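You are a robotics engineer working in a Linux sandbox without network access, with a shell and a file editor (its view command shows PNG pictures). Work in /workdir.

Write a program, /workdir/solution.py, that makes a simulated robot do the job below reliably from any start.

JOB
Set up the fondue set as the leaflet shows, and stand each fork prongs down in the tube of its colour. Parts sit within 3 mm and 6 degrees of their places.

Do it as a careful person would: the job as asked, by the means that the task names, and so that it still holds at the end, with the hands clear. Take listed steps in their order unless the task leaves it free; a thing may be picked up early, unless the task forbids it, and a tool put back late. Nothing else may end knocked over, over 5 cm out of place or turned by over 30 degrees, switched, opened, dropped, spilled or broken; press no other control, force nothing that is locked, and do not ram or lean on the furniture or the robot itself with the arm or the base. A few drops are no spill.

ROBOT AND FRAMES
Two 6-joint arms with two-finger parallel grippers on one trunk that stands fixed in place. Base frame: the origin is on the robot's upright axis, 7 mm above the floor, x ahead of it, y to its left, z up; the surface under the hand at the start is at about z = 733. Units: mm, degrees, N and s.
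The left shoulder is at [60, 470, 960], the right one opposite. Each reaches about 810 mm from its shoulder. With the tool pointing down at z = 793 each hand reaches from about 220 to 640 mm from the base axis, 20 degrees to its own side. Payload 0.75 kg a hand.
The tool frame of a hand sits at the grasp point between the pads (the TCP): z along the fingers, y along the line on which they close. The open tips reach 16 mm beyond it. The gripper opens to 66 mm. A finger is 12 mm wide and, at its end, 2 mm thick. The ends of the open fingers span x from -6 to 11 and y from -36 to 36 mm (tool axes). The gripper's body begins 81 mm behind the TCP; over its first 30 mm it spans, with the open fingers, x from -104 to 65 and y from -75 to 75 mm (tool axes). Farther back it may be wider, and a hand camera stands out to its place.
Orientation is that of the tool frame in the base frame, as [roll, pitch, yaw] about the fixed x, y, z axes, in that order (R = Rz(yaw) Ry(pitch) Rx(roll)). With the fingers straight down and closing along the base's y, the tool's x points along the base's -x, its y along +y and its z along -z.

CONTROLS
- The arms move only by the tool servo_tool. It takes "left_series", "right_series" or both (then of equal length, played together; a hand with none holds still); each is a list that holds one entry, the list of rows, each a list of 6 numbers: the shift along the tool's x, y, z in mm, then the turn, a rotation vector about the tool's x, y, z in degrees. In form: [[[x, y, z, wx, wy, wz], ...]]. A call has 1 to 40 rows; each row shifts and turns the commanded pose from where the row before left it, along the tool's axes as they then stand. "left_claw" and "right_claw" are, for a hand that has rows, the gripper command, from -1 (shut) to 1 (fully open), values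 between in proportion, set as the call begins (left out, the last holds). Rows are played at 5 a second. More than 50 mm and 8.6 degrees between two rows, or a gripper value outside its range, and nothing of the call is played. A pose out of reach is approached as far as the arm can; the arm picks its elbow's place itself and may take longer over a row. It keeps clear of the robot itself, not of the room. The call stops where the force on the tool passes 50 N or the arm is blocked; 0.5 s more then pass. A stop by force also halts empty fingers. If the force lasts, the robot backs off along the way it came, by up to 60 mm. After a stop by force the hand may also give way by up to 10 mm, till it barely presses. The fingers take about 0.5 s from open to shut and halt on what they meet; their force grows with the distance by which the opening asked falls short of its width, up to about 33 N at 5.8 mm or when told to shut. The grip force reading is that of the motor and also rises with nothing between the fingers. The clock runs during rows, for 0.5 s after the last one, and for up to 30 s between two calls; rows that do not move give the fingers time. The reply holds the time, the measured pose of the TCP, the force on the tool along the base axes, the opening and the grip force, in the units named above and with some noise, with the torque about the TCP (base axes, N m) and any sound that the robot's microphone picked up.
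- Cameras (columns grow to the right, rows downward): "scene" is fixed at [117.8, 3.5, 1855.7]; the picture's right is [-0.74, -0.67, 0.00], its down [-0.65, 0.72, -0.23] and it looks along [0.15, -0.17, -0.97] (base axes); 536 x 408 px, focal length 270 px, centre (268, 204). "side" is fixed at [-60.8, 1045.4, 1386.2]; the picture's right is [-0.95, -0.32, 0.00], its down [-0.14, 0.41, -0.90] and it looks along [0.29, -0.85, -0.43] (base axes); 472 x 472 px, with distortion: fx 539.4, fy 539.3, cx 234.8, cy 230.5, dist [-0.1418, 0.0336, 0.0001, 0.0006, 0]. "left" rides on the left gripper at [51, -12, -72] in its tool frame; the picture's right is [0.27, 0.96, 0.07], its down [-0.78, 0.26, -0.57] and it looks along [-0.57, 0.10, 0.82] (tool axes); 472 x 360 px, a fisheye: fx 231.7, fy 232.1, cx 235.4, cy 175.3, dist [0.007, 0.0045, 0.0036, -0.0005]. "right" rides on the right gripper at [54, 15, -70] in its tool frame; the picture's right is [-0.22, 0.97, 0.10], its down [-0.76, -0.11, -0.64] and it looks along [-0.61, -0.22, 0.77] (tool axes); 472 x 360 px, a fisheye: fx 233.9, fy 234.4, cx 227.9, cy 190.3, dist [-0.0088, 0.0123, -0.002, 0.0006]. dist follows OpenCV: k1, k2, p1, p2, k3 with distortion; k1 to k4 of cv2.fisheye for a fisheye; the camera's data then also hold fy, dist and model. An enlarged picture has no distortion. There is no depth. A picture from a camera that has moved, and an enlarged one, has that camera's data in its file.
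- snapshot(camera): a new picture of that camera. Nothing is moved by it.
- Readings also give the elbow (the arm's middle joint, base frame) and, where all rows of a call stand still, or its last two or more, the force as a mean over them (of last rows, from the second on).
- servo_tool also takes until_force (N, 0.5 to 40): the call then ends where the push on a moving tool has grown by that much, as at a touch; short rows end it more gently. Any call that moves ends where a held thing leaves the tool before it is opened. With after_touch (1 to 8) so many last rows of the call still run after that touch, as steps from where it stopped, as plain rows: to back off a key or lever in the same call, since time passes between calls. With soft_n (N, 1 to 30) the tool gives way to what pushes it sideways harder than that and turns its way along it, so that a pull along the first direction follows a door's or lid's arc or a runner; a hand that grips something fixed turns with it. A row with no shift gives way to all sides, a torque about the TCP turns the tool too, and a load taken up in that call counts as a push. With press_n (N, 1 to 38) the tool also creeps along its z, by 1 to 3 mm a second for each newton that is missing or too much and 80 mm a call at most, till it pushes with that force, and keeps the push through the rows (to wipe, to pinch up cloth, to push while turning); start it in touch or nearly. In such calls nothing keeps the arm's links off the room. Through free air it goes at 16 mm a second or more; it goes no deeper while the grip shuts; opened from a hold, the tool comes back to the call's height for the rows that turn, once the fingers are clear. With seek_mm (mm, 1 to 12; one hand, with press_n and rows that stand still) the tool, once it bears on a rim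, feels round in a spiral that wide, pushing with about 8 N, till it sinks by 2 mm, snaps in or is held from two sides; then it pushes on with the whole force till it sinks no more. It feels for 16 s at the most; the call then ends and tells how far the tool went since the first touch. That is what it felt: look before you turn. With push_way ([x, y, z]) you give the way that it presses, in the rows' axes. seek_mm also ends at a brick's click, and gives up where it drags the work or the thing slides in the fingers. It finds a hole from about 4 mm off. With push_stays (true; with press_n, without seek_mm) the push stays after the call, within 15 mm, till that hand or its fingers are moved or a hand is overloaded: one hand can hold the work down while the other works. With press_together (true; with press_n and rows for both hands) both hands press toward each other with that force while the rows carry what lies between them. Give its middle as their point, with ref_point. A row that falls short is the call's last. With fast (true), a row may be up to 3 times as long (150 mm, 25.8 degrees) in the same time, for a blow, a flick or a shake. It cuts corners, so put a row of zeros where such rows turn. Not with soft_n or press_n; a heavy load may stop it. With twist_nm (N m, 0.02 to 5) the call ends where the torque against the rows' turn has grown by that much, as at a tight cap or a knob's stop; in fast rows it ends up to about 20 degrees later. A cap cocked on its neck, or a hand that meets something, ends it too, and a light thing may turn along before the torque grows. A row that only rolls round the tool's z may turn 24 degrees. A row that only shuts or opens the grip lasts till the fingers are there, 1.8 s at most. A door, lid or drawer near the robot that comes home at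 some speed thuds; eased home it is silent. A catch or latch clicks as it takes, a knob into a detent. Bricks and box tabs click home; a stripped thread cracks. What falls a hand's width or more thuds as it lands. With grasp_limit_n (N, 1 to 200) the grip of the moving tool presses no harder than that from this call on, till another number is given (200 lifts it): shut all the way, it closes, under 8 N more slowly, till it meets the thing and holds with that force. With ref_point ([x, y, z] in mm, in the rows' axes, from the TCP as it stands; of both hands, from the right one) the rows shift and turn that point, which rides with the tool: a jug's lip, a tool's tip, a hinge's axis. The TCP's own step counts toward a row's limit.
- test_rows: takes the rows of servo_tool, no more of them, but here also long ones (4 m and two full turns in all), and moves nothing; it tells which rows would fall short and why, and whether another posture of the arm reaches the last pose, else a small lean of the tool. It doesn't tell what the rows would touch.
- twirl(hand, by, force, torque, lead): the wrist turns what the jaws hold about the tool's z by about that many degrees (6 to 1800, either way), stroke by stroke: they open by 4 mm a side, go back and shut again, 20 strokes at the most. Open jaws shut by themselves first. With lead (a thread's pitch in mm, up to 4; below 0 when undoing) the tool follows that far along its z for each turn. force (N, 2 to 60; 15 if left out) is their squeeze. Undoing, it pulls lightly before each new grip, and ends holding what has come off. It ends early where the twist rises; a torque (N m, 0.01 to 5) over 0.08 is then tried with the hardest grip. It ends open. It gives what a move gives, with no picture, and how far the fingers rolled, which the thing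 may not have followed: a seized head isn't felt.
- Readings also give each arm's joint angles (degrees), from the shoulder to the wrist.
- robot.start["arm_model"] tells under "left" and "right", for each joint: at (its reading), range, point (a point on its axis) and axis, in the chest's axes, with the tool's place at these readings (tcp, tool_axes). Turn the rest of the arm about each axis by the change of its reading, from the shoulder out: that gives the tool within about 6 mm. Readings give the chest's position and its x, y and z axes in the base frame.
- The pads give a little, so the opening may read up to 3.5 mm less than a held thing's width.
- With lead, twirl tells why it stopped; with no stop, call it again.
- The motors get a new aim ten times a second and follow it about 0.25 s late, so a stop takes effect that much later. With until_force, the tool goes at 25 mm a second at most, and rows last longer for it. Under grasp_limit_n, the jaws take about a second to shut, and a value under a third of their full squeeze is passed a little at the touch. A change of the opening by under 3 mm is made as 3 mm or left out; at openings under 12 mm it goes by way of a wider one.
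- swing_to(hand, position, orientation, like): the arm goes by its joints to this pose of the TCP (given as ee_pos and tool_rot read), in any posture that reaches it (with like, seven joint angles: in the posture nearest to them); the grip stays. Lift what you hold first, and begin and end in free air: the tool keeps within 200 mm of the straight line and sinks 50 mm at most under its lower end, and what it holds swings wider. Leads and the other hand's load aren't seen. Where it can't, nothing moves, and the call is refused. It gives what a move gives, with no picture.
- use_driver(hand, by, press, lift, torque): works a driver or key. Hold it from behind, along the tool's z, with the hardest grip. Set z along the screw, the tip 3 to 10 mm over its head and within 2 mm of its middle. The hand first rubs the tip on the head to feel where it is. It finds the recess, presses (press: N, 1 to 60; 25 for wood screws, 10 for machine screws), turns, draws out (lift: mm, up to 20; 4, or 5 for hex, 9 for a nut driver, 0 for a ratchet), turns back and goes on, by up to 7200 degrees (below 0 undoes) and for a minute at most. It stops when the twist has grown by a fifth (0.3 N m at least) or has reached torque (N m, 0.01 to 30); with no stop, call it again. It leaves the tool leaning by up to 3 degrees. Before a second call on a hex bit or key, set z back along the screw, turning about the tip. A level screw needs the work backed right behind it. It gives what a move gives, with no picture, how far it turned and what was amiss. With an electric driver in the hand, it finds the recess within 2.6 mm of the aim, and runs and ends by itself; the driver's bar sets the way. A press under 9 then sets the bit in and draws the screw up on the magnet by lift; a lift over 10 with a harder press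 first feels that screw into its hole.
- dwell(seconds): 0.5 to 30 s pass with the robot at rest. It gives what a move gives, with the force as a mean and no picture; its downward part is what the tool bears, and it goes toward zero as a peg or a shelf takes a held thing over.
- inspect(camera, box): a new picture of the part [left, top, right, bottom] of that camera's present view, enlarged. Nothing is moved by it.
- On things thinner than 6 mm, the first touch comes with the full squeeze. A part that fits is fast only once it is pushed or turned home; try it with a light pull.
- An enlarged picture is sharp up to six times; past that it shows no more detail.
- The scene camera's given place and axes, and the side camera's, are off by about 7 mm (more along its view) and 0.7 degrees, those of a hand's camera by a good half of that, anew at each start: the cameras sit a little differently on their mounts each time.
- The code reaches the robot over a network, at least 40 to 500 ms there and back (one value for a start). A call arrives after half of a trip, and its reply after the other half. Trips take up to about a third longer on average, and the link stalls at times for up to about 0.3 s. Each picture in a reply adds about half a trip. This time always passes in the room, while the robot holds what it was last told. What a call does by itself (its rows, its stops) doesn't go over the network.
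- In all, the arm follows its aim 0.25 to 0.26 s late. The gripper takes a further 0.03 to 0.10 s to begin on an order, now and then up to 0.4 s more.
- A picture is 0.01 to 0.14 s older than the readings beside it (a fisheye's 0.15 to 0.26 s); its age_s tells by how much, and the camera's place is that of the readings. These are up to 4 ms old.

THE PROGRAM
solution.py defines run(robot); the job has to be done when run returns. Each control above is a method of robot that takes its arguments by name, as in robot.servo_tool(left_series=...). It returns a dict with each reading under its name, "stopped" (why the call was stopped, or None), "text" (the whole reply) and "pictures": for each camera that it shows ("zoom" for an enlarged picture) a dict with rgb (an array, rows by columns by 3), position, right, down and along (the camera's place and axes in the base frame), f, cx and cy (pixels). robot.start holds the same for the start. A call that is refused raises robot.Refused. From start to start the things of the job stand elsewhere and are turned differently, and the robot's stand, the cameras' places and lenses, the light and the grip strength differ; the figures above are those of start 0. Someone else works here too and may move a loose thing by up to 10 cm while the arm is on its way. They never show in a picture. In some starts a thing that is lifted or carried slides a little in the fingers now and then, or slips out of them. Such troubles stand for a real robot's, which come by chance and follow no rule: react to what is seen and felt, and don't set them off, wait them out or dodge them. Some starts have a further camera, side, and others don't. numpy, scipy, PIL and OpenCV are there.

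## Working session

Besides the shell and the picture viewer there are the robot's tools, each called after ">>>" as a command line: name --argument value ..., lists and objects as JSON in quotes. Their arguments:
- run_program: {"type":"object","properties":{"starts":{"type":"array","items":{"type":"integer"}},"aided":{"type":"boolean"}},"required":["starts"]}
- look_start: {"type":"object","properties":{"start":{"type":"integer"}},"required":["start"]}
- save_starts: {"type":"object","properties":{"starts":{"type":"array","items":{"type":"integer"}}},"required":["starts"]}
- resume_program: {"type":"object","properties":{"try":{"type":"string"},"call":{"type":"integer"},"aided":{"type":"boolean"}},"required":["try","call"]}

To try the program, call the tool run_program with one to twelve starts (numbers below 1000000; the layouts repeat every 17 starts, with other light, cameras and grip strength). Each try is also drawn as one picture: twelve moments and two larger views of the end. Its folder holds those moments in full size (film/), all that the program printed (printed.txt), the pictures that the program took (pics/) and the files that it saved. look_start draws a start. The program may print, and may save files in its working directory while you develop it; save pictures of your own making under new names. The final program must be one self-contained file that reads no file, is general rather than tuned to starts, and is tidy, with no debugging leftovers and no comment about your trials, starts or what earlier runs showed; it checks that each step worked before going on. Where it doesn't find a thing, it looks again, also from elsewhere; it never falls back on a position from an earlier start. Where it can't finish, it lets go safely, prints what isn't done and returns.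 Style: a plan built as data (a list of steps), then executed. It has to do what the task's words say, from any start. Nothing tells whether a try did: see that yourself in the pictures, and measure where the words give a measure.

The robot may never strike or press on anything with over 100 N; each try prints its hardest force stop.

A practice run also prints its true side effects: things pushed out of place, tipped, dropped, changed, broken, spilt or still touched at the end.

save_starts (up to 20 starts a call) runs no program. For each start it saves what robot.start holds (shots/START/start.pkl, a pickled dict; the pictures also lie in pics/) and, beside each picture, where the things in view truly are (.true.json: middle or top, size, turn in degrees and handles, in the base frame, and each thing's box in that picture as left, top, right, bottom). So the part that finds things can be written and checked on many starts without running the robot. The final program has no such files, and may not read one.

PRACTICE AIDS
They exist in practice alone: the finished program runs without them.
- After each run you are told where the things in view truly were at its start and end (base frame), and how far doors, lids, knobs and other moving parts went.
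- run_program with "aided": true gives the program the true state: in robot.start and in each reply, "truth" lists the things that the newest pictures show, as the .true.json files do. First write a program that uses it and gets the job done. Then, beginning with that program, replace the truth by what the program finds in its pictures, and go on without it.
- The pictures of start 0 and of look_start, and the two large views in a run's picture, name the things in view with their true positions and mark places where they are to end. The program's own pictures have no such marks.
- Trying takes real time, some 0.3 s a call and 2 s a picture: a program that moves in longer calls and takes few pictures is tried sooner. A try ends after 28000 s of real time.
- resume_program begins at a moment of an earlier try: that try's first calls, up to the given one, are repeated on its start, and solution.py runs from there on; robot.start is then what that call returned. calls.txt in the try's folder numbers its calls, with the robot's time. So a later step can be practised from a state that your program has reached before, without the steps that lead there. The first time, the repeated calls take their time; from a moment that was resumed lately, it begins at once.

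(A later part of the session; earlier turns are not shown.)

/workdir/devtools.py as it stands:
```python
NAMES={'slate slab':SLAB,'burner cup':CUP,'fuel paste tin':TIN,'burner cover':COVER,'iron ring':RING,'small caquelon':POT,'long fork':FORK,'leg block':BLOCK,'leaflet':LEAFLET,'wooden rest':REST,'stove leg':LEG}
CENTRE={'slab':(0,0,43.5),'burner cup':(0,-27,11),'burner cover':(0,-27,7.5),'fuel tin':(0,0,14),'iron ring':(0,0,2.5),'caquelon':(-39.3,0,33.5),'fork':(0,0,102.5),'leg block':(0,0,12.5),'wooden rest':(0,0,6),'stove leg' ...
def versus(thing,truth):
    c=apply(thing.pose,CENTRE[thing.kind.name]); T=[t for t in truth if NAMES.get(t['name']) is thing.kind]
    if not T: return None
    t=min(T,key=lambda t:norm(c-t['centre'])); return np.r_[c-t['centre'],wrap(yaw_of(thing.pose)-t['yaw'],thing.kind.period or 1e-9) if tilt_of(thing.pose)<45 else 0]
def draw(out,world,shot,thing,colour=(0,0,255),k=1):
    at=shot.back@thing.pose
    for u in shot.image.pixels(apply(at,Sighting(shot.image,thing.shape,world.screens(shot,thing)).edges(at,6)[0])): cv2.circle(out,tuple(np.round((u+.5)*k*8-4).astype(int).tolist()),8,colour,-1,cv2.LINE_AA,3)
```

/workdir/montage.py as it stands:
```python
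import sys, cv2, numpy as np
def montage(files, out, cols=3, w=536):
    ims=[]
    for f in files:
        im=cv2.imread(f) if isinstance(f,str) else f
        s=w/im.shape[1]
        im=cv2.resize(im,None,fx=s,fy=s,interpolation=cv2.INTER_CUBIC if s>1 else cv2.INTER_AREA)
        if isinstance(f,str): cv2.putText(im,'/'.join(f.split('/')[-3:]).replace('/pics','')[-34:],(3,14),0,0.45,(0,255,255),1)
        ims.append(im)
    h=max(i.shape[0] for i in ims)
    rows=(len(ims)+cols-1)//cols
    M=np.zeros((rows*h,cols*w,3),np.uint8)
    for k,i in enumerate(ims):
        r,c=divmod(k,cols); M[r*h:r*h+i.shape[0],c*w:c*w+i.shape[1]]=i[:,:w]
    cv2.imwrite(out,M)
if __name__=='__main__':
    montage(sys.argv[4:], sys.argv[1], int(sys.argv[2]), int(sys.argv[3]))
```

```bash
cd /workdir && cat dev_tail.py | head -150; cat dev.py
```

```text
# ======== dev instrumentation ========
import time, traceback, pickle, os
np.set_printoptions(precision=1,suppress=True,linewidth=200)
LOG=open('log.txt','w'); G={'truth':[], 'n':0,'clock':0,'t0':time.time(),'call':0,'shots':[]}
def log(*a): print('%5.0f #%d'%(G['clock'],G['call']),*a,file=LOG,flush=True)
def watch(n):
    w=G.get('w'); T={t['name']:t for t in G['truth']}
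    for name,th in ((('burner cover',w.cover),('burner cup',w.cup),('small caquelon',w.pot),('slate slab',w.cup)) if w else ()):
        if not th.seated: G.pop(name,None)
        elif name in T:
            p=np.r_[T[name]['centre'],T[name]['yaw']]
            if name in G and np.abs(p-G[name]).sum()>0: log('SHIFT',name,p-G[name],n,'since',G[name+'#'])
            G[name]=p; G[name+'#']=G['call']
class Spy:
    def __init__(s,r): s.r=r; s.start=r.start; s.Refused=r.Refused
    def __getattr__(s,n):
        def f(**k):
            r=getattr(s.r,n)(**k); G['call']+=1; G['clock']=r.get('clock',G['clock']); G['reply']=r
            if r.get('truth'): G['truth']=r['truth']; watch(n)
            if r.get('stopped'): log('STOPPED',*[r[s+k] for s in('left','right') if s in r['stopped'] for k in('_wrist_force','_joint angles','_opening')])
            for line in r.get('text','').split('\n'):
                if any(w in line.lower() for w in('sound','thud','click','heard')): log('SOUND',line[:150])
            return r
        return f
def wrapm(cls,name,after=None,before=None):
    old=getattr(cls,name)
    def new(*a,**k):
        if before: before(*a,**k)
        r=old(*a,**k)
        if after: after(r,*a,**k)
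        return r
    setattr(cls,name,staticmethod(new) if isinstance(cls.__dict__[name],staticmethod) else new)
def sd(w,a,b): return np.sqrt(np.diag(w.belief.doubt(a,b)))
def _pre(w,shot,thing,jolt=None,news=True,margin=0): G['pre']=shot.back@thing.pose
def _meas(fit,w,shot,thing,jolt=None,news=True,margin=0):
    G["w"]=w
    if not shot.arm and jolt is None and (thing.parent is w.table or thing.parent is w.slab and fit.length>600): return
    if not hasattr(shot,'n'): G['n']+=1; shot.n=G['n']; shot.out=np.ascontiguousarray((255*(shot.image.rgb[...,::-1]/255.)**.7).astype('u1'))
    if not shot.arm:
        mv=gap(G['pre'],shot.back@thing.pose); G.setdefault('top',[]).append('%s%s %.2f/%d%s'%(thing.name.split()[-1 if not thing.colour else 0][:4],'*'*thing.seated,fit.score,fit.length,' MOVED %.1f %.1f'%mv if sum(mv)>.01 else ''))
        draw(shot.out,w,shot,thing,(0,0,255) if fit.good else (255,0,255)); return
    c=shift(*thing.shape.middle); d=unstep(inverse(G['pre']@c)@fit.at@c)
    log('   pic',shot.n,thing.name,'score %.2f len %d'%(fit.score,fit.length),'d',d,'' if fit.good else 'MISS')
    if fit.length>0:
        draw(shot.out,w,shot,thing,(0,0,255) if fit.good else (255,0,255)); cv2.imwrite('o%03d.jpg'%shot.n,shot.out,[1,85])
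    if KEEP and shot.arm: G['shots'].append(dict(n=shot.n,name=thing.name,kind=thing.kind.name,pic=dict(rgb=shot.image.rgb,f=shot.image.f,cx=shot.image.centre[0]+.5,cy=shot.image.centre[1]+.5),at=shot.back@thing.pose,pre=G['pre'],score=fit.score,hand=shot.back@shot.arm.hand.pose,opening=shot.arm.opening,held=shot.arm.held is thing,table=shot.back@w.table.pose,others=[(t.kind.name,shot.back@t.pose) for t in w.others(thing)]))
KEEP=False
wrapm(World,'measure',_meas,_pre)
def true_rel(w,thing):
    """truth of a thing (nearest of its kind) relative to the true slab, next to the belief"""
    T=G['truth']; sl=[t for t in T if t['name']=='slate slab']; c=apply(thing.pose,CENTRE[thing.kind.name]); C=[t for t in T if NAMES.get(t['name']) is thing.kind]
    if sl: G['slab']=flat(*sl[0]['centre'],sl[0]['yaw'])@shift(z=-43.5)
    if not C or 'slab' not in G: return ''
    t=min(C,key=lambda t:norm(c-t['centre'])); rel=apply(inverse(G['slab']),t['centre'])
    return 'true %s yaw %.0f tilt %s belief-true %s'%(rel,wrap(t['yaw']-yaw_of(G['slab'])),t['tilt'],apply(inverse(w.slab.pose),c)-rel)
def _look(r,w,arm,points,things,most=2):
    th=things[-1][0]; log('  ',th.name,'tilt %.1f'%tilt_of(th.pose),true_rel(w,th),*(['inhand',th.local[:3,3],'sd',sd(w,th,w.slab)[:3]] if th is arm.held and th.kind is FORK else []))
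wrapm(World,'look',_look)
wrapm(World,'find',lambda r,w,sh,se,th:log('find',th.name,(th.middle,round(tilt_of(th.pose)),true_rel(w,th)) if th.located else 'NOT FOUND'))
def _srv(shot,w):
    log('survey',', '.join(G.pop('top',[])))
    if hasattr(shot,'n'): cv2.imwrite('s%03d.jpg'%shot.n,shot.out,[1,80])
wrapm(World,'survey',_srv)
def _ins(r,k,step): log('DONE',step.part.name,'error %.2f'%step.error(),unstep(inverse(step.place)@step.part.local),true_rel(k.world,step.part))
wrapm(Worker,'install',_ins)
wrapm(Worker,'find_mount',lambda f,k,arm,v:log('mount' if f else 'NOMOUNT',k.world.belief.mean[arm.camera.index]))
wrapm(Worker,'calibrate',lambda r,k,arm:log('calib',arm.side,'off',k.world.belief.mean[arm.offsets],'base',k.world.belief.mean[arm.base.index],'cam',k.world.belief.mean[arm.camera.index],'sd',sd(k.world,arm.hand,k.world.slab)))
wrapm(Planner,'move_for',lambda m,p,th,*a,**k:log('MOVE',th.name,m.arm.side,'cost %.1f'%m.cost,'grasp',[g is m.grasp for g in th.kind.grasps].index(True),'final' if m.spot is None else apply(m.spot,th.shape.middle),'DRAG'*bool(m.track),'real %.0f'%(time.time()-G['t0'])))
def _str(r,arm,tool,*a,**k): log('     straight err',arm.hand.pose[:3,3]-tool[:3,3],'%.1f'%gap(arm.hand.pose,tool)[1],'open',arm.opening)
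wrapm(Arm,'straight',_str)
def _crp(r,arm,tool,point,*a,**k): log('     creep err',apply(arm.hand.pose,point)-apply(tool,point),'%.1f'%gap(arm.hand.pose,tool)[1],'sl',''.join('-0+'[int(round(v))+1] for v in arm.slack),'open',arm.opening)
wrapm(Arm,'creep',_crp)
wrapm(Arm,'grip',lambda r,arm,o,*a,**k:log('   grip',o,'->',arm.opening,G['reply'][arm.side+'_grip_force']))
G['moves']=[]
wrapm(Arm,'regain',None,lambda arm:log('REGAIN',arm.side,arm.friction.mean.T.ravel()))
def _fb(arm,path,free=True): G['mv']=dict(side=arm.side,q0=arm.joints.copy(),goal=path[-1],rows=len(path),free=free,s0=arm.slack.copy())
def _fa(r,arm,path,free=True):
    fr=chain(arm.joints); lev=np.zeros(6)
    if arm.held and arm.mass: m=apply(fr[-1]@arm.held.local,arm.held.shape.middle); lev=np.array([np.cross(m-f[:3,3],UP)@f[:3,k] for f,k in zip(fr,JOINT_AXES)])
    G['moves'].append(dict(G['mv'],q=arm.joints.copy(),cmd=arm.command.copy(),slack=arm.slack.copy(),held=arm.held.kind.name if arm.held and arm.mass else '',lev=lev,F=np.r_[G['reply'][arm.side+'_wrist_force'],G['reply'][arm.side+'_moment']],call=G['call']))
wrapm(Arm,'follow',_fa,_fb)
wrapm(Worker,'travel',lambda r,k,arm,tool:log('   travel',arm.side,'err',arm.hand.pose[:3,3]-tool[:3,3],'q',np.round(arm.joints).astype(int),'open',arm.opening))
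wrapm(Worker,'entered',lambda r,th,t,d:log('   entered',r,'%.1f %.1f'%(apply(th.pose-t,th.kind.sole)[:,2].max(),norm(apply(th.pose-t,d*UP)[:2]))))
wrapm(Arm,'sink',lambda r,arm,tool,point,*a:log('   sink',arm.offset(tool,point)))
wrapm(Arm,'hover',lambda r,arm,tool,point,h,*a,**k:log('   hover',h,arm.offset(tool,point)))
_init=Trouble.__init__
def dump(w,name):
    fr=[w.table,w.overhead]+w.things+[f for a in w.arms for f in(a.base,a.hand,a.camera)]; ix=lambda f:next((i for i,g in enumerate(fr) if g is f),None)
    pickle.dump(dict(mean=w.belief.mean,cov=w.belief.covariance,frames=[(ix(f.parent),f.nominal,getattr(f,'seated',0)) for f in fr],arms=[dict(joints=a.joints,opening=a.opening,claw=a.claw,parked=a.parked,held=ix(a.held)) for a in w.arms],ground=G.get('ground')),open(name,'wb'))
wrapm(Planner,'mark_ground',lambda r,p:G.update(ground=p.ground))
def _ti(s,*a):
    log('TROUBLE',*a); _init(s,*a)
    if 'w' in G: dump(G['w'],'state%d.pkl'%G['call'])
Trouble.__init__=_ti
_run=run
def run(robot):
    pickle.dump({k:v for k,v in robot.start.items()},open('start.pkl','wb'))
    try: (experiment if 'experiment' in globals() else _run)(Spy(robot))
    except Exception: log(traceback.format_exc()); print(traceback.format_exc()[-160:])
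    final(); log('END real %.0f'%(time.time()-G['t0']))
    pickle.dump(G['moves'],open('moves.pkl','wb'))
    if KEEP: pickle.dump(G['shots'],open('shots.pkl','wb'))
_print=print
def print(*a,**k):
    if 'file' in k or not str(a[0]).startswith('Trouble'): _print(*a,**k)
_mk=make_plan
def make_plan(w,t): G['plan']=_mk(w,t); return G['plan']
def final():
    w=G.get('w')
    for st in G.get('plan',[]):
        if st.part: log('FINAL',st.part.name,'tries',st.tries,'error %.2f'%st.error(),true_rel(w,st.part))
wrapm(Planner,'hoist',lambda h,p,arm:len(h)>1 and log('HOIST',h[1][:3,3]-h[0][:3,3],'burden %.1f'%burden(arm.joints,arm.mass)))
wrapm(Arm,'ease',lambda r,arm,tool,point,*a:log('   ease',arm.offset(tool,point)))
def _mc(r,shot,fork,fit,screens):
    if fit.good!=r.good: log('COLOUR',fork.colour,r.good,'score %.2f'%fit.score,'hand' if shot.arm else 'top')
wrapm(World,'by_colour',_mc)
import glob,pickle,sys,time,json
for f in sorted(glob.glob('/workdir/src/*.py')): exec(compile(open(f).read(),f,'exec'))
from montage import montage
np.set_printoptions(precision=2,suppress=True,linewidth=200)
exec(open('/workdir/devtools.py').read())
```

```bash
cd /workdir && sed -n 317,392p runs/066_start153/log.txt | cut -c1-200; grep -n "find" runs/066_start153/log.txt | tail -12 | cut -c1-200
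```

```text
  402 #245 survey slab 0.64/2453, leaf 0.56/1487, caqu 0.68/1251, ring 0.76/1121, rest 0.71/679, bloc 0.66/526, cove* 0.74/710, cup* 0.61/149, tin* 0.00/0, red 0.77/554, yell 0.72/558, gree 0.75/565, 
  402 #245 MOVE stove leg right cost 0.8 grasp 6 final  real 408
  414 #246    travel right err [-0.5 -0.3 -0.2] q [-29   2 137   8  69  10] open 26.0
  415 #248    pic 66 leg block score 0.66 len 122 d [-0.2 -0.5 -0.4 -0.1 -0.  -0. ] 
  415 #248    pic 66 stove leg score 0.82 len 56 d [ 0.2 -0.1  0.3  0.2  0.1 -0. ] 
  415 #248    stove leg tilt 0.2 true [-456.1   21.9   49.5] yaw 24 tilt 0 belief-true [-0.5 -1.9 -1.7]
  419 #249      creep err [1.2 0.  0.1] 0.3 sl 0+++-- open 26.0
  420 #250      creep err [-1.   0.4 -0.5] 1.4 sl 0+0--- open 26.0
  420 #250    hover 13 [-1.   0.4 12.5]
  422 #252    pic 67 leg block score 0.61 len 99 d [-0.  -0.2 -0.1 -0.  -0.  -0. ] 
  422 #252    pic 67 stove leg score 0.83 len 61 d [ 0.1 -0.   0.2 -0.  -0.  -0. ] 
  422 #252    stove leg tilt 0.2 true [-456.1   21.9   49.5] yaw 24 tilt 0 belief-true [-0.4 -2.  -1.6]
  424 #253      creep err [1.9 0.4 0.9] 0.3 sl -+++-- open 26.0
  425 #254      creep err [-0.3  0.6  1. ] 0.5 sl 000-++ open 26.0
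  427 #255      creep err [ 0.4 -0.3  0.9] 0.4 sl 0+0--- open 26.0
  427 #255    hover 4 [ 0.4 -0.3  4.9]
  428 #256      creep err [ 0.4 -0.6  0.8] 0.4 sl 0+0+-0 open 26.0
  428 #257      creep err [ 0.6 -0.4  0.1] 0.5 sl 0+0+-0 open 26.0
  428 #257    sink [ 0.6 -0.4  0.1]
  430 #258    grip 0 -> 10.4 32.5
  433 #259      straight err [-0.1  1.  -1.7] 0.2 open 10.4
  434 #261    pic 68 stove leg score 0.76 len 45 d [-0.1 -0.6  0.2 -0.9 -0.1  0. ] 
  434 #261    stove leg tilt 1.0 true [-455.7   23.3   92.5] yaw 24 tilt 1 belief-true [-0.3 -2.6 -1.2]
  437 #262 STOPPED [0.8, -1.3, -1.9] [-53.6, -16.4, 0.0, 103.6, 3.5, 92.1, -4.1] 66.0 [-2.8, 0.7, -1.2] [-21.9, 2.3, 0.0, 127.0, 10.2, 75.2, 20.6] 0.0
  437 #262 REGAIN right [ 0.  -0.2  0.5 -0.1 -0.5 -0.1  0.1 -0.  -0.   0.   0.   0. ]
  438 #263 TROUBLE the right arm was stopped (stopped in row 5 (right hand): the held thing left the tool; the commanded pose is now the measured one)
  439 #264    grip 12.0 -> 12.0 0.1
  443 #275 find stove leg NOT FOUND
  443 #275 survey slab 0.64/2450, leaf 0.56/1488, caqu 0.68/1251, ring 0.76/1120, rest 0.71/675, bloc 0.64/538, cove* 0.74/710, cup* 0.61/149, tin* 0.00/0, red 0.77/554, yell 0.74/558, gree 0.76/565, 
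  443 #275 MOVE stove leg right cost 0.8 grasp 16 final  real 443
  457 #276    travel right err [-0.8 -2.1  0.4] q [-21   2 136  12  68  15] open 26.0
  458 #278    pic 70 leg block score 0.77 len 107 d [-0.   0.  -0.1 -0.   0.  -0. ] 
  458 #278    pic 70 stove leg score 0.79 len 54 d [ 0.4 -0.1  1.   0.1  0.1 -0. ] 
  458 #278    stove leg tilt 0.2 true [-414.4   21.7   49.5] yaw -17 tilt 0 belief-true [-0.1 -2.  -1.2]
  462 #279      creep err [0.3 1.5 1.2] 0.3 sl ++++-- open 26.0
  464 #280      creep err [-0.7  1.3 -0.8] 0.6 sl 0+0--0 open 26.0
  465 #281      creep err [ 1.2  0.5 -1.3] 0.6 sl 000--+ open 26.0
  466 #282      creep err [1.8 0.4 0.8] 0.8 sl 0-0-+- open 26.0
  467 #283      creep err [-0.4  0.8  1.2] 1.2 sl 000-++ open 26.0
  468 #284      creep err [-0.7  1.   0.5] 0.4 sl -+0+-- open 26.0
  468 #284    hover 13 [-0.7  1.  13.5]
  470 #286    pic 71 leg block score 0.71 len 66 d [ 0.  -0.1  0.  -0.   0.  -0. ] 
  470 #286    pic 71 stove leg score 0.84 len 61 d [-0.2 -0.  -0.3  0.  -0.   0. ] 
  470 #286    stove leg tilt 0.2 true [-414.4   21.7   49.5] yaw -17 tilt 0 belief-true [-0.2 -2.  -1.4]
  473 #287      creep err [-0.3  0.4 -0.4] 0.7 sl 0+00-- open 26.0
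  473 #287    hover 4 [-0.3  0.4  3.6]
  474 #288      creep err [0.7 0.4 0.8] 0.5 sl 0+0+-- open 26.0
  474 #288    sink [0.7 0.4 0.8]
  475 #289    grip 0 -> 10.7 32.6
  478 #290      straight err [-0.4 -0.2  0. ] 0.3 open 5.5
  480 #292    pic 72 stove leg score 0.16 len 28 d [ 0.4  1.1  0.8  0.7 -0.1  0.1] MISS
  480 #292    stove leg tilt 0.3 true [-414.7   20.4   73.5] yaw -21 tilt 1 belief-true [ 1.1 -1.1 19.5]
  480 #293    pic 73 stove leg score 0.16 len 27 d [ 0.4  1.2  0.5  1.1 -0.   0.1] MISS
  480 #293    stove leg tilt 0.3 true [-414.7   20.4   73.5] yaw -21 tilt 1 belief-true [ 1.1 -1.1 19.5]
  480 #294    pic 74 stove leg score 0.22 len 32 d [ 0.8 -2.  -0.5  0.6  0.6 -0.4] MISS
  480 #294    stove leg tilt 0.3 true [-414.7   20.4   73.5] yaw -21 tilt 1 belief-true [ 1.1 -1.1 19.5]
  480 #294 TROUBLE the stove leg doesn't sit in the hand as it should
  486 #295    travel right err [ 0.6 -1.1  0.3] q [-37   8 133  26  61  34] open 5.5
  487 #297    pic 75 stove leg score 0.19 len 26 d [-0.1 -1.3 -0.3  0.2  0.4 -0.2] MISS
  487 #297    stove leg tilt 0.0 true [-431.7  -48.3   58.5] yaw -66 tilt 1 belief-true [ 1.8 -2.6 19. ]
  489 #298      creep err [ 0.4  0.3 -0.9] 0.7 sl 0+0+-- open 5.5
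  490 #299      creep err [ 1.8 -0.2 -1.2] 0.8 sl 0+0+-- open 5.5
  492 #300      creep err [2.3 0.7 5.7] 1.1 sl 0+00-- open 5.5
  494 #301      creep err [4.4 1.7 8.7] 1.3 sl 0+0--- open 5.7
  495 #302    sink [ 3.9  2.  19.5]
  496 #303    grip 17.7 -> 17.7 0.0
  498 #304      straight err [-0.5  0.2 -0.8] 0.2 open 17.7
  500 #306    pic 76 stove leg score 0.81 len 75 d [-3.5  4.4  0.   0.1 -0.1 -0.2] 
  500 #306    stove leg tilt 0.1 true [-429.9  -47.3   44.5] yaw -67 tilt 0 belief-true [ 0.6 -1.7 -1.9]
  504 #317 find stove leg (array([237.8, 186.3, 738.2]), 90, 'true [-372.7   21.5   49.5] yaw -134 tilt 0 belief-true [539.3 346.2 -43.6]')
  504 #317 survey slab 0.64/2450, leaf 0.56/1487, caqu 0.68/1251, ring 0.76/1120, rest 0.71/679, bloc 0.66/538, cove* 0.74/710, cup* 0.61/149, tin* 0.00/0, red 0.77/554, yell 0.72/558, gree 0.75/565, 
  504 #317 TROUBLE there is no way to grip the stove leg and to put it in its place
  504 #327 find stove leg NOT FOUND
  504 #327 survey slab 0.64/2450, leaf 0.56/1487, caqu 0.68/1251, ring 0.76/1120, rest 0.71/675, bloc 0.66/538, cove* 0.74/710, cup* 0.61/149, tin* 0.00/0, red 0.74/414, yell 0.73/558, gree 0.75/565, 
  504 #327 MOVE stove leg right cost 0.3 grasp 5 final  real 513
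  530 #328    travel right err [ 2.6 -0.2  0.2] q [-26   5 130  12  61  25] open 25.5
12:    6 #12 find green fork (array([346.5, 157.2, 736.6]), 90, 'true [202.3 257.7   5.5] yaw -152 tilt 90 belief-true [-0.1  0.5  0.7]')
13:    6 #12 find blue fork (array([278.6, 230.4, 736.5]), 90, 'true [232.4 353.5   5.5] yaw -148 tilt 90 belief-true [-0.4  0.6  0.8]')
344:  443 #275 find stove leg NOT FOUND
386:  504 #317 find stove leg (array([237.8, 186.3, 738.2]), 90, 'true [-372.7   21.5   49.5] yaw -134 tilt 0 belief-true [539.3 346.2 -43.6]')
389:  504 #327 find stove leg NOT FOUND
456:  615 #383 find stove leg NOT FOUND
529:  716 #441 find stove leg NOT FOUND
532:  732 #447 find stove leg (array([ 369.2, -241. ,  747.1]), 91, 'true [-101.9  -33.4   61.5] yaw 16 tilt 0 belief-true [-39.8  76.2 -48.1]')
548:  848 #486 find stove leg NOT FOUND
551:  864 #492 find stove leg (array([ 377.8, -248.1,  750. ]), 89, 'true [-101.9  -33.4   61.5] yaw 16 tilt 0 belief-true [-41.7  58.1 -45. ]')
559:  900 #508 find stove leg NOT FOUND
562:  916 #514 find stove leg (array([ 389. , -251.7,  745.9]), 91, 'true [-101.9  -33.4   61.5] yaw 16 tilt 0 belief-true [-39.1  53.7 -49.2]')
```

```bash
cd /workdir && cat src/i_plan.py
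```

```text
# ---------------------------------------------------------------------------
# Planning: grasps, places to set a thing down, routes and viewpoints
# ---------------------------------------------------------------------------

AMPLE = 45.0        # more room than this doesn't count
HOVER = 45.0        # how high over a grasp the hand comes and goes
RELEASE = 12.0      # how far the fingers open to let go
REACH = 703.0       # how far from a shoulder the slab's seat may lie
ELBOW_ROOM = 12.0   # how much more room the other arm is given than things are


def room(obstacles, points, radii=0.0):
    """For each row of points, the least room between them and the obstacles (shapes with their poses)."""
    spots, radii = points.reshape(-1, 3), np.broadcast_to(radii, points.shape[:-1]).ravel()
    least, columns = np.full(len(spots), AMPLE), np.ascontiguousarray(spots.T)
    for shape, place in obstacles:
        corners, near = apply(place, shape.corners), np.ones(len(spots), bool)
        for values, low, high in zip(columns, corners.min(0) - AMPLE, corners.max(0) + AMPLE):
            near &= (values + radii > low) & (values - radii < high)
        if near.any():
            least[near] = np.minimum(least[near], shape.distance(apply(inverse(place), spots[near])) - radii[near])
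    return least.reshape(points.shape[:-1]).min(-1)


def crowding(spare):
    return 2.5 * (1 - np.minimum(spare / 14, 1)) ** 2


def cheapest_few(costs, count):
    """The flat indices of the lowest costs, as far as these are finite."""
    return np.argsort(costs, None)[:min(count, np.isfinite(costs).sum())]


def carried(poses, points):
    """The points as they lie for each of the poses."""
    return points @ poses[:, :3, :3].transpose(0, 2, 1) + poses[:, None, :3, 3]


@dataclass
class Move:
    """One pick and place. The thing is gripped as if it were turned by spin, which leaves it as it was."""
    cost: float
    arm: Arm
    grasp: Grasp
    spin: np.ndarray
    spot: np.ndarray        # where it is set down for another grasp, if it can't go to its place at once
    track: tuple = ()       # the places that it passes, if it is dragged there


class Planner:
    def __init__(self, world):
        self.world = world
        self.ground = None

    def mark_ground(self):
        """Notes the outline round the things as they first lie: within it there is surely table."""
        points = np.vstack([apply(inverse(self.world.table.pose) @ thing.pose, thing.kind.points)
                            for thing in self.world.others() if thing is not self.world.leaflet])
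        self.ground = cv2.convexHull(points[:, :2].astype(np.float32))

    def obstacles(self, apart=None):
        return [(thing.shape, thing.pose) for thing in self.world.others(apart)]

    def clearance(self, arm, tools, opening, apart=None, load=None):
        """The room that the arm, with a load at its pose in the hand, has to things and to the table."""
        points, radii = hand_points(round(opening))
        if load:
            points = np.vstack([points, apply(load.local, load.kind.points)])
            radii = np.pad(radii, (0, len(load.kind.points)))
        points, links = carried(tools, points), arm.links_at(tools)
        things, other = self.obstacles(apart), self.world.other_arm(arm).claim()
        around = np.min([room(things + [(MOUNT, HERE)], points, radii), room(things, links, ARM_RADIUS),
                         room(other, points, radii + ELBOW_ROOM), room(other, links, ARM_RADIUS + ELBOW_ROOM)], 0)
        return around, (points[..., 2] - radii).min(1) - self.world.table.pose[2, 3]

    @staticmethod
    def effort(arm, tools, rise, mass, slack=0.0):
        """The strain at poses of the tool and at a height over them; fingers that don't close level add to it."""
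        low, high = arm.joints_for(tools), arm.joints_for(shift(z=rise) @ tools)
        return (np.maximum(strain(low, slack), strain(high, slack + 2))
                + burden(low, mass) + 15 * tools[..., 2, 1] ** 2)

    def grasp_costs(self, arm, thing, place, costs, rise=HOVER):
        """Adds to the cost of each grasp its cost at a place, in one row for each spin."""
        kind = thing.kind
        tools = place @ kind.turns[:, None] @ kind.grips
        costs = costs + self.effort(arm, tools, rise, kind.mass)
        costs[costs > np.sort(costs, 0)[:12][-1]] = np.inf
        openings = np.array([grasp.opening for grasp in kind.grasps])
        for opening in np.unique(openings):
            chosen = np.isfinite(costs) & (openings == opening)
            if chosen.any():
                around, over = self.clearance(arm, tools[chosen], opening, thing)
                around = np.minimum(around, self.clearance(arm, shift(z=rise) @ tools[chosen], opening, thing)[0] - 5)
                points, radii = hand_points(round(opening))
                own = room([(kind.shape, place)], carried(tools[chosen], points), radii)
                costs[chosen] += np.where((around > 0.2) & (over > -2) & (own > 1),
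                                          crowding(around) - 0.7 * np.minimum(over, 0), np.inf)
        return costs

    @staticmethod
    def blindness(arm, kind):
        """For each grasp, a cost for how little of the held part the hand's camera sees, and how nearly edge on."""
        places = np.linalg.inv(kind.grips)
        if kind.slender:
            return 25.0 * ~arm.faces(places[:, :3, 3])
        eye = arm.camera.local[:3, 3]
        shares = np.array([(arm.faces(points) & ~whole_fingers(round(grasp.width)).hides(points, eye)).mean()
                           for grasp, points in zip(kind.grasps, carried(places, thin_out(kind.points, 10)))])
        elevations = unit(carried(kind.grips, eye[None])[:, 0] - kind.points[:, 2].max() * UP)[:, 2]
        return 4 * (1 - shares / shares.max()) ** 2 + 7 * kind.level * np.maximum(1 - elevations / 0.42, 0) ** 2

    def move_for(self, thing, target, rise, shunned=()):
        """The best way to bring a thing to its target, or else to a place from which that can be done."""
        kind, picks, puts, moves = thing.kind, {}, {}, []
        own = np.array([grasp.cost + 1.5 * sum(grasp is other for other in shunned) for grasp in kind.grasps])
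        for arm in self.world.arms:
            picks[arm] = self.grasp_costs(arm, thing, thing.pose, own)
            puts[arm] = self.grasp_costs(arm, thing, target, self.blindness(arm, kind), rise).min(0)
            moves.append(self.cheapest(arm, kind, picks[arm] + puts[arm]))
        if min(move.cost for move in moves) > 6:
            starts, ends = {arm: picks[arm].min(0) for arm in picks}, {arm: puts[arm] + own for arm in puts}
            lies_flat = kind.thin and thing.parent is self.world.table and thing.local[2, 3] < 4
            for spot in self.spots(thing, (starts, ends), 32 if lies_flat else 8):
                onward = 4 + self.onward_cost(thing, spot, ends)
                for arm, costs in picks.items():
                    usable = np.where(np.isfinite(starts[arm]), onward, np.inf)
                    downs = self.grasp_costs(arm, thing, shift(z=5 * kind.thin) @ spot, usable)
                    moves.append(self.cheapest(arm, kind, costs + downs.min(0), spot))
                    if lies_flat and tilt_of(spot) > 3:
                        moves += itertools.islice(self.drags(arm, thing, spot, costs[:, None] + downs - RISKY), 1)
        best = min(moves, key=lambda move: move.cost)
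        if np.isinf(best.cost):
            if thing.parent is self.world.table:
                thing.missed.append(thing.middle)
            raise Trouble(f"there is no way to grip the {thing.name} and to put it in its place")
        return best

    def onward_cost(self, thing, spot, ends):
        """The mean cost of taking a thing on from a spot, near which it will come to lie."""
        costs = [min(self.grasp_costs(arm, thing, shift(x, y) @ spot @ turn(2, yaw), ends[arm]).min() for arm in ends)
                 for x, y, yaw in ((0, 0, 0), (2, 2, 2), (-2, -2, 2), (2, -2, -2), (-2, 2, -2))]
        return np.minimum(costs, costs[0] + 15).mean()

    @staticmethod
    def raised(kind, grasp):
        """A grasp of a flat, round thing, turned about the far edge until the near one is well off the table."""
        x, y, _ = apply(grasp.at, TIPS)
        hinge = turn(2, math.degrees(math.atan2(y, x))) @ shift(kind.points[:, 0].min())
        return hinge @ turn(1, -16) @ inverse(hinge) @ grasp.at

    def drags(self, arm, thing, spot, costs):
        """The ways, best first, to drag a raised thing to where it is propped up; costs are for each pair of spins."""
        kind = thing.kind
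        firsts, lasts = (place @ kind.turns[:, None] @ kind.grips for place in (thing.pose, spot))
        ways, heights = lasts - firsts[:, None], lasts[..., 2, :3] @ TIPS + lasts[..., 2, 3]
        costs = costs + np.linalg.norm(ways[..., 3], axis=-1) / 80 + 2 * np.linalg.norm(ways[..., 1], axis=-1) ** 2
        costs[:, (heights < spot[2, 3] + 1) | [grasp.firm for grasp in kind.grasps]] = np.inf
        for bow, index in itertools.product((0, 60, -60, 130, -130), cheapest_few(costs, 6)):
            first, last, k = np.unravel_index(index, costs.shape)
            grasp, start, place = kind.grasps[k], thing.pose @ kind.turns[first], spot @ kind.turns[last]
            end = flat(*place[:2, 3], start[2, 3], yaw_of(place))
            track = (shift(*bow * unit(np.cross((end - start)[:3, 3], UP))) @ blend(start, end, 0.5), end)
            corners = np.array([start, *track]) @ self.raised(kind, grasp)
            tools = np.array([blend(a, b, share) for a, b in zip(corners, corners[1:]) for share in np.r_[1:9] / 8])
            if (arm.allows(arm.joints_for(tools)).all()
                    and room(self.obstacles(thing), carried(tools @ inverse(grasp.at), kind.points[::4])).min() > 3
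                    and self.clearance(arm, tools, grasp.width, thing)[0].min() > 3):
                yield Move(costs[first, last, k] + abs(bow) / 60, arm, grasp, kind.turns[first], place, track)

    def slab_move(self):
        """A move that slides the slab nearer, if it lies beyond reach."""
        slab, arms = self.world.slab, self.world.arms
        places = np.array([HERE, *(polar(45, angle) for angle in range(0, 360, 10))]) @ slab.pose
        reaches = np.min([np.linalg.norm((places @ SEAT - arm.shoulder)[:, :2, 3], axis=1) for arm in arms], 0)
        if reaches[0] < REACH:
            return None
        around = [(thing.shape, thing.pose) for thing in self.world.others(slab) if thing.parent is not slab]
        spot = places[np.argmin(reaches / 10 + crowding(room(around, carried(places, SLAB.points))))]
        return self.slide_for(slab, spot)

    def slide_for(self, thing, spot):
        """The best way, if there is one, to slide a thing to a spot that is close by."""
        own = np.array([grasp.cost for grasp in thing.kind.grasps])
        best = min((self.cheapest(arm, thing.kind, self.grasp_costs(arm, thing, thing.pose, own), spot)
                    for arm in self.world.arms), key=lambda move: move.cost)
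        return best if np.isfinite(best.cost) else None

    @staticmethod
    def cheapest(arm, kind, costs, spot=None):
        spin, k = np.unravel_index(costs.argmin(), costs.shape)
        return Move(costs[spin, k], arm, kind.grasps[k], kind.turns[spin], spot)

    def flat_places(self, kind, width):
        """Poses in which a thing lies on the table."""
        rest, corners = kind.rests[0], self.ground[:, 0]
        period, middle = kind.period if tilt_of(rest) < 45 else 360, apply(rest, kind.shape.middle)
        grid = map(np.arange, corners.min(0), corners.max(0), (15 if width > 50 else 25, 25))
        return [self.world.table.pose @ flat(x, y, 0, yaw) @ shift(*-middle[:2]) @ rest
                for x, y in itertools.product(*grid)
                if cv2.pointPolygonTest(self.ground, (float(x), float(y)), True) > 0.12 * width + 8
                for yaw in np.arange(0, period or 1, 20)]

    @staticmethod
    def propped_places(kind, width, prop, corner):
        """Poses in which a thin round thing leans on a block's edge or corner, so that fingers can reach below it."""
        (*extent, height), radius, outline, places = corner, width / 2, kind.points[:, :2], []
        for middle in itertools.product(range(-240, 241, 10), repeat=2):
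            if 13 < radius - norm(np.maximum(np.abs(middle) - extent, 0)) < 36:
                borne = outline[(np.abs(outline + middle) < extent).all(1)]
                x, y = -unit(borne.mean(0))
                slope = height / (radius - (borne @ (x, y)).max())
                at = flat(*middle, radius * slope, math.degrees(math.atan2(y, x))) @ turn(1, math.degrees(slope))
                places += [prop.pose @ at @ turn(2, yaw) for yaw in np.arange(0, kind.period, 12)]
        return places

    def free_places(self, thing):
        """Poses in which a thing can be set down, and a cost for how tight or awkward each one is."""
        world, kind, corners, found = self.world, thing.kind, self.ground[:, 0], []
        width, points = np.ptp(apply(kind.rests[0], kind.points)[:, :2], axis=0).min(), thin_out(kind.points, 15)
        inward = unit(np.diff(corners, axis=0, append=corners[:1])[:, ::-1] * [-1, 1])
        choices = [(self.flat_places(kind, width), None, RISKY * kind.thin)]
        choices += [(self.propped_places(kind, width, prop, corner), prop, cost)
                    for prop, corner, cost in ((world.slab, SLAB_CORNER, 0), (world.block, BLOCK_CORNER, 6))
                    if kind.thin and prop.located]
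        for choice, prop, cost in choices:
            beside = [(other.shape, other.pose) for other in world.others(thing) if other is not prop] + [(MOUNT, HERE)]
            for places in np.array_split(np.reshape(choice, (-1, 4, 4)), len(choice) // 500 + 1):
                outlines = carried(places, points)
                overhang = ((corners * inward).sum(1) - outlines[..., :2] @ inward.T).max((1, 2), initial=0)
                space = room(beside, outlines)
                if prop:
                    space = np.minimum(space, room(self.obstacles(thing), outlines + 20 * UP))
                costs = cost + 2 * (1 - space / AMPLE) ** 2 + (overhang / 35) ** 2
                keep = (space > 12) & (overhang < 0.3 * width + 4)
                found.append((places[keep], costs[keep]))
        return [np.concatenate(column) for column in zip(*found)]

    def spots(self, thing, moves, count):
        """Free places that promise easy moves, each move given as the costs of the grasps for each arm."""
        kind, (places, bounds) = thing.kind, self.free_places(thing)
        grips = kind.turns[:, None] @ kind.grips
        lying = kind.rests[0] @ grips
        spins, grasps = np.nonzero((lying[..., 2, 2] < -0.3) & (np.abs(lying[..., 2, 1]) < 0.1))
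        for move in moves:
            least = np.full(len(places), np.inf)
            for arm, costs in move.items():
                usable = np.isin(grasps, cheapest_few(costs, 16))
                for spin, grasp in zip(spins[usable], grasps[usable]):
                    efforts = self.effort(arm, places @ grips[spin, grasp], HOVER, kind.mass)
                    least = np.minimum(least, costs[grasp] + efforts)
            bounds += least

        def rule_out(place, distance):
            ways = np.linalg.norm(places - place, axis=1)
            bounds[ways[:, 3] + 41 * np.linalg.norm(ways[:, :3], axis=1) < distance] = np.inf

        for place in thing.pose @ kind.turns:
            rule_out(place, 10)
        chosen = []
        while len(chosen) < count and np.isfinite(bounds).any():
            chosen.append(places[bounds.argmin()])
            rule_out(chosen[-1], 45)
        return chosen

    def place_for(self, arm, places, rise, costs=0.0):
        """The place, among these, to which the hand best brings what it holds."""
        tools = places @ inverse(arm.held.local)
        costs = costs + self.effort(arm, tools, rise, arm.held.kind.mass, 4)
        best = cheapest_few(costs, 80)
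        if len(best):
            around, over = self.clearance(arm, tools[best], min(arm.opening + RELEASE, WIDEST), arm.held)
            costs = np.where((around > -3) & (over > -14), costs[best] + crowding(around) - np.minimum(over, 0) / 3,
                             np.inf)
            if np.isfinite(costs.min()):
                return places[best[costs.argmin()]]
        raise Trouble(f"the {arm.held.name} can't be put down the way it is held")

    def hoist(self, arm):
        """The corners of the way on which a hand lifts what it has just gripped. If that is nearly
        too much for the shoulder, the hand is drawn in as soon as the load is off its support."""
        start, thing = arm.hand.pose, arm.held
        low = shift(z=12) @ start
        draws = np.array([shift(*polar(-distance, arm.joints[0] + angle)[:3, 3])
                          for distance in (15, 30, 40) for angle in (0, -25, 25, -50, 50)])
        spare = np.minimum(*[self.clearance(arm, (HERE + share * (draws - HERE)) @ low, arm.opening, thing, thing)[0]
                             for share in (0.5, 1)])
        costs = burden(arm.joints_for(draws @ low), arm.mass) + np.linalg.norm(draws[:, :3, 3], axis=1) / 25
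        costs += np.where(spare > 4, crowding(spare), np.inf)
        if costs.min() > burden(arm.joints, arm.mass):
            return [shift(z=HOVER) @ start]
        draw = draws[costs.argmin()]
        return [low, draw @ low, draw @ shift(z=HOVER) @ start]

    @staticmethod
    def ways(arm, goal, shares):
        """Rows of poses from the hand to the goal: by the joints, or for a level load turning about the upright."""
        start = arm.hand.pose
        path = arm.joints + shares[:, None] * (arm.joints_for(goal) - arm.joints)
        found = [np.array([arm.tool_at(q) for q in path])]
        if arm.held and arm.held.kind.level:
            x, y, z = (np.array([start[:3, 3], goal[:3, 3]]) - arm.shoulder[:3, 3]).T
            first, last = np.c_[np.hypot(x, y), np.degrees(np.arctan2(y, x)), z]
            twist = yaw_of(goal @ inverse(start))
            for angle in (twist - math.copysign(360, twist), twist):
                found.insert(0, np.array([
                    pose((arm.shoulder @ polar(*(first + share * (last - first))))[:3, 3],
                         (turn(2, share * angle) @ blend(start, turn(2, -twist) @ goal, share))[:3, :3])
                    for share in shares]))
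        return found

    def doubt(self, arm):
        """By how many millimetres the hand may be off against the things."""
        return math.sqrt(np.trace(self.world.belief.doubt(arm.hand, self.world.slab)[:3, :3]))

    def route(self, arm, goal):
        """Joint readings, one for each row, that lead the hand and its load to the goal with room to spare."""
        steps, wanted, tried = np.linspace(0, 1, 31), min(20 + 1.5 * self.doubt(arm), AMPLE - 1), []
        timings = [t ** 2 * (3 - 2 * t) for t in (steps, np.clip(1.6 * steps - 0.35, 0, 1))]
        for way in (way for shares in timings for way in self.ways(arm, goal, shares)):
            outward = unit((way[:, :3, 3] - arm.shoulder[:3, 3]) * [1, 1, 0])
            for rise, draw in sorted(itertools.product((0, 25, 55, 95, 150, 220, 300), (0, 60, 140)), key=sum):
                tools = way.copy()
                tools[:, :3, 3] += np.sin(np.pi * steps)[:, None] * (rise * UP - draw * outward)
                path = arm.joints_for(tools)
                if not arm.allows(path).all() or np.abs(np.diff(path, axis=0)).max() > 30:
                    continue
                spare = np.minimum(*self.clearance(arm, tools, max(arm.opening, arm.claw), arm.held, arm.held))
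                away = np.linalg.norm(tools[:, None, :3, 3] - tools[[0, -1], :3, 3], axis=2)
                need = np.minimum((spare[[0, -1]] - 1.5 + 0.25 * away).min(1), wanted)
                if (spare >= need).all():
                    return self.paced(arm, tools, path)
                tried.append(((spare - np.minimum(need, 6)).min(), len(tried), tools, path))
        if not tried or max(tried)[0] < 0:
            raise NoWay(f"the {arm.side} arm finds no free way")
        return self.paced(arm, *max(tried)[2:])

    @staticmethod
    def paced(arm, tools, path):
        gaps = np.array([gap(a, b) for a, b in zip(tools, tools[1:])])
        efforts = np.max([gaps[:, 0], 5.5 * gaps[:, 1], 4.5 * np.abs(np.diff(path, axis=0)).max(1)], 0) / arm.pace
        marks = np.r_[0, np.cumsum(efforts + 1e-6)]
        return np.transpose([np.interp(eased(int(marks[-1]) + 1) * marks[-1], marks, q) for q in path.T])

    def viewpoints(self, arm, points, distances, seen_from=(), apart=None, along=np.zeros(3)):
        """Poses of the hand from which its camera sees the points. The best come first: those that are
        unlike the ones it has had, and that look along a given line."""
        aim = shift(*points.mean(0))
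        tools = np.array([aim @ turn(2, heading) @ turn(1, 180 - lean) @ turn(2, roll) @ shift(20, 0, -distance)
                          for lean in (10, 25, 40, 55, 68) for heading in range(0, 360, 20)
                          for roll in range(-120, 121, 40) for distance in distances])
        joints = arm.joints_for(tools)
        costs = strain(joints) + burden(joints, 0) + np.abs(joints - arm.joints).max(1) / 150
        costs += np.linalg.norm(tools[:, :3, 3] - aim[:3, 3], axis=1) / 150
        costs += 8 * (1 - abs(tools[:, :3, 2] @ along)) ** 2
        for other in seen_from:
            costs += 4 * np.exp(-np.linalg.norm((joints - other) * [1, 1, 1, 1, 1.5, 0.6], axis=1) / 50)
        best = cheapest_few(costs, 150)
        if not len(best):
            return []
        spare = np.minimum(*self.clearance(arm, shift(z=-1.5 * self.doubt(arm)) @ tools[best], arm.claw))
        best, obstacles = best[spare > 30][:60], self.obstacles(apart) + self.world.other_arm(arm).body()
        for k in best:
            eye = (tools[k] @ arm.camera.local)[:3, 3]
            hidden = [shape.hides(apply(inverse(at), points), apply(inverse(at), eye)) for shape, at in obstacles]
            costs[k] += 8 * np.any(hidden, 0).mean()
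        return tools[best[np.argsort(costs[best])]]
```

```bash
cd /workdir && cp -r src src_bak17 && ls runs/066_start153/pics | grep -E "^(26|27|30|31)" | grep json | tr '\n' ' '; ls runs/066_start153/*.pkl; cat src/d_view.py | sed -n 95,255p; cat devtools.py
```

```text
260_zoom.json 261_zoom.json 265_zoom.json 266_zoom.json 270_scene.json 271_zoom.json 272_zoom.json 273_zoom.json 274_zoom.json 275_zoom.json 276_zoom.json 277_zoom.json 278_zoom.json 279_zoom.json 301_scene.json 302_zoom.json 303_zoom.json 304_zoom.json 305_zoom.json 306_zoom.json 307_zoom.json 308_zoom.json 309_zoom.json 310_zoom.json 313_zoom.json runs/066_start153/moves.pkl
runs/066_start153/start.pkl
runs/066_start153/state263.pkl
runs/066_start153/state294.pkl
runs/066_start153/state317.pkl
runs/066_start153/state454.pkl
runs/066_start153/state473.pkl
runs/066_start153/state497.pkl
runs/066_start153/state520.pkl
    """The mean edge response of at most 250 points, shifted from low on in steps of two pixels."""
    total = np.zeros(size[::-1], np.uint16)
    bins = np.round(np.arctan2(normals[:, 1], normals[:, 0]) / np.pi * DIRECTIONS).astype(int) % DIRECTIONS
    height, width = maps[0].shape
    for (x, y), k in zip(np.round((pixels + low) / 2).astype(int).tolist(), bins.tolist()):
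        x0, y0, x1, y1 = max(x, 0), max(y, 0), min(x + size[0], width), min(y + size[1], height)
        if x0 < x1 and y0 < y1:
            total[y0 - y:y1 - y, x0 - x:x1 - x] += maps[k][y0:y1, x0:x1]
    return total.astype(np.float32) / (255 * max(len(pixels), 1))


def peaks(response, count, radius):
    """The highest cells of a map that lie this far apart, each with its value."""
    found = []
    for _ in range(count):
        row, column = map(int, np.unravel_index(response.argmax(), response.shape))
        found.append(((row, column), float(response[row, column])))
        cv2.circle(response, (column, row), radius, -1.0, -1)
    return found


def some(count, most):
    return np.unique(np.linspace(0, count - 1, min(count, most)).astype(int))


@dataclass
class Fit:
    """A shape's pose in the axes of a picture, and what the edges tell about a step from there."""
    at: np.ndarray
    score: float = 0.0
    length: float = 0.0
    information: np.ndarray = None
    pull: np.ndarray = None
    needed: float = SEEN

    @property
    def good(self):
        return self.score > self.needed

    @property
    def hidden(self):
        """Whether too little of the shape would show to tell anything."""
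        return self.length < 40


class Sighting:
    """One shape in one picture, behind the shapes that may hide it (each with its pose and a margin)."""

    def __init__(self, image, shape, screens=()):
        self.image, self.shape, self.screens = image, shape, screens

    def scale(self, at):
        """Pixels per millimetre."""
        return self.image.f / max(apply(at, self.shape.middle)[2], 60.0)

    def in_view(self, at, points):
        """The indices of those points of the shape that lie in the picture and behind nothing else."""
        seen = apply(at, points)
        keep = np.flatnonzero((seen[:, 2] > 15) & self.image.contains(self.image.pixels(seen)))
        for shape, place, margin in self.screens:
            back = inverse(place)
            keep = keep[~shape.hides(apply(back, seen[keep]), back[:3, 3], margin)]
        return keep

    def edges(self, at, pitch=4.0):
        """The visible edge points, their tangents, edge numbers, and the share of pitch that each covers."""
        eye, spacing = inverse(at)[:3, 3], pitch / self.scale(at)
        points, tangents, numbers = self.shape.outline(eye, spacing)
        keep = self.in_view(at, points)
        keep = keep[~self.shape.hides(points[keep], eye)]
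        stretch = self.image.normals(apply(at, points[keep]), tangents[keep] @ at[:3, :3].T)[1]
        return points[keep], tangents[keep], numbers[keep], np.minimum(1, stretch * spacing / pitch)

    def slopes(self, at, points, tangents):
        """The edge points' pixels and normals, and how a step of the shape moves them along the normals."""
        seen = apply(at, points)
        normals = self.image.normals(seen, tangents @ at[:3, :3].T)[0]
        slope = np.c_[normals, -(normals * seen[:, :2]).sum(1) / seen[:, 2]] * self.image.f / seen[:, 2:] @ at[:3, :3]
        return self.image.pixels(seen), normals, np.c_[slope, np.radians(np.cross(points, slope))]

    def fit(self, expected, covariance, tries=5):
        """The best fit among the poses that the covariance allows."""
        points, tangents, _, cover = self.edges(expected, 8.0)
        if cover.sum() < 5:
            return Fit(expected)
        slopes = self.slopes(expected, points, tangents)[2]
        doubt = float(np.sqrt(np.percentile(((slopes @ covariance) * slopes).sum(1), 98)))
        if doubt < 2.5:
            return self.settle(expected, expected, covariance, doubt + 0.7)
        starts = self.guesses(expected, covariance, points[cover > 0.4], tangents[cover > 0.4],
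                              tries if doubt < 25 else 2 * tries)
        fits = [self.settle(start, expected, covariance, 3.5) for start in starts]
        surprise = [self.surprise(fit, expected, covariance) for fit in fits]
        return max(zip(fits, surprise), key=lambda pair: pair[0].score - 0.003 * pair[1])[0]

    @staticmethod
    def surprise(fit, expected, covariance):
        off = unstep(inverse(expected) @ fit.at)
        return float(off @ np.linalg.solve(covariance + 0.1 ** 2 * np.eye(6), off))

    def guesses(self, expected, covariance, points, tangents, keep):
        """Poses drawn from the covariance, each slid over the picture to where its edges match best."""
        if len(points) < 5:
            return [expected]
        chosen = some(len(points), 160)
        points, tangents, image = points[chosen], tangents[chosen], self.image
        middle = points[np.argmin(np.linalg.norm(points - points.mean(0), axis=1))]
        seen = apply(expected, middle)
        across = np.c_[np.eye(2), -seen[:2] / seen[2]] * image.f / seen[2] @ expected[:3, :3]
        moves = np.c_[across, np.radians(np.cross(middle, across))]
        spot = moves @ covariance @ moves.T + 2.0 * np.eye(2)
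        gain = covariance @ moves.T @ np.linalg.inv(spot)
        values, vectors = np.linalg.eigh(covariance - gain @ moves @ covariance)
        root = vectors * np.sqrt(np.maximum(values, 0))
        bend = np.sqrt(np.percentile(((self.slopes(expected, points, tangents)[2] @ root) ** 2).sum(1), 90))
        draws = np.random.default_rng(0).normal(size=(int(np.clip(2 * bend ** 2, 1, 150)), 6))
        draws[0] = 0
        reach = 2 * np.ceil(np.clip(1.7 * np.sqrt(np.diag(spot)), 2, 90)).astype(int)
        shifts = np.stack(np.meshgrid(*(np.arange(-r, r + 1, 2) for r in reach)), -1)
        penalty = 0.004 * ((shifts @ np.linalg.inv(spot)) * shifts).sum(-1)
        found = []
        for draw in draws:
            at = expected @ step(root @ draw)
            pixels, normals, _ = self.slopes(at, points, tangents)
            response = match_edges(image.maps, pixels, normals, -reach, tuple(reach + 1)) - penalty
            for peak, value in peaks(response, 4, 3):
                found.append((value - 0.002 * draw @ draw, at, image.pixels(apply(at, middle)) + shifts[peak]))
        starts, traces = [], []
        for _, at, aim in sorted(found, key=lambda entry: -entry[0])[:4 * keep]:
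            for _ in range(3):
                at = at @ step(gain @ (aim - image.pixels(apply(at, middle))))
            pixels, normals, _ = self.slopes(at, points, tangents)
            if all(np.percentile(np.abs(((pixels - other) * normals).sum(1)), 80) > 2.5 for other in traces):
                starts.append(at)
                traces.append(pixels)
        return starts[:keep]

    def settle(self, at, expected, covariance, slack):
        """Draws the shape onto the edges near it, with a tolerance in pixels that shrinks by rounds."""
        finest = max(0.9, 0.25 * self.scale(at))
        rounds = [s for s in slack * 0.65 ** np.arange(6) if s > 1.1 * finest] + [finest] * 2
        for sigma in rounds:
            points, tangents, numbers, cover = self.edges(at)
            if cover.sum() < 8:
                return Fit(at)
            pixels, normals, slopes = self.slopes(at, points, tangents)
            offsets, strength = self.image.edges_across(pixels, normals, 2.5 * sigma + 1, 0.8)
            back, move = unstep(inverse(at) @ expected), np.zeros(6)
            for _ in range(4):
                near = strength * np.exp(-0.5 * ((offsets - (slopes @ move)[:, None]) / sigma) ** 2)
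                shares = near / (near.sum(1, keepdims=True) + 0.15) * cover[:, None]
                # The points of one edge share its errors, so a long edge counts for less than their sum.
                crowd = np.bincount(numbers, shares.sum(1))[numbers]
                weights = shares / ((0.6 * sigma) ** 2 + crowd * (0.25 * finest) ** 2)[:, None]
                information = slopes.T @ (slopes * weights.sum(1)[:, None])
                pull = slopes.T @ (weights * offsets).sum(1)
                move = back + covariance @ np.linalg.solve(np.eye(6) + information @ covariance,
                                                           pull - information @ back)
            at = at @ step(move)
        score = float(near.max(1) @ cover / cover.sum()) / self.shape.clarity
        return Fit(at, score, 4.0 * cover.sum() / self.scale(at), information, pull - information @ move)
NAMES={'slate slab':SLAB,'burner cup':CUP,'fuel paste tin':TIN,'burner cover':COVER,'iron ring':RING,'small caquelon':POT,'long fork':FORK,'leg block':BLOCK,'leaflet':LEAFLET,'wooden rest':REST,'stove leg':LEG}
CENTRE={'slab':(0,0,43.5),'burner cup':(0,-27,11),'burner cover':(0,-27,7.5),'fuel tin':(0,0,14),'iron ring':(0,0,2.5),'caquelon':(-39.3,0,33.5),'fork':(0,0,102.5),'leg block':(0,0,12.5),'wooden rest':(0,0,6),'stove leg':(0,0,44.5),'leaflet':(0,70,131)}
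def versus(thing,truth):
    c=apply(thing.pose,CENTRE[thing.kind.name]); T=[t for t in truth if NAMES.get(t['name']) is thing.kind]
    if not T: return None
    t=min(T,key=lambda t:norm(c-t['centre'])); return np.r_[c-t['centre'],wrap(yaw_of(thing.pose)-t['yaw'],thing.kind.period or 1e-9) if tilt_of(thing.pose)<45 else 0]
def draw(out,world,shot,thing,colour=(0,0,255),k=1):
    at=shot.back@thing.pose
    for u in shot.image.pixels(apply(at,Sighting(shot.image,thing.shape,world.screens(shot,thing)).edges(at,6)[0])): cv2.circle(out,tuple(np.round((u+.5)*k*8-4).astype(int).tolist()),8,colour,-1,cv2.LINE_AA,3)
```

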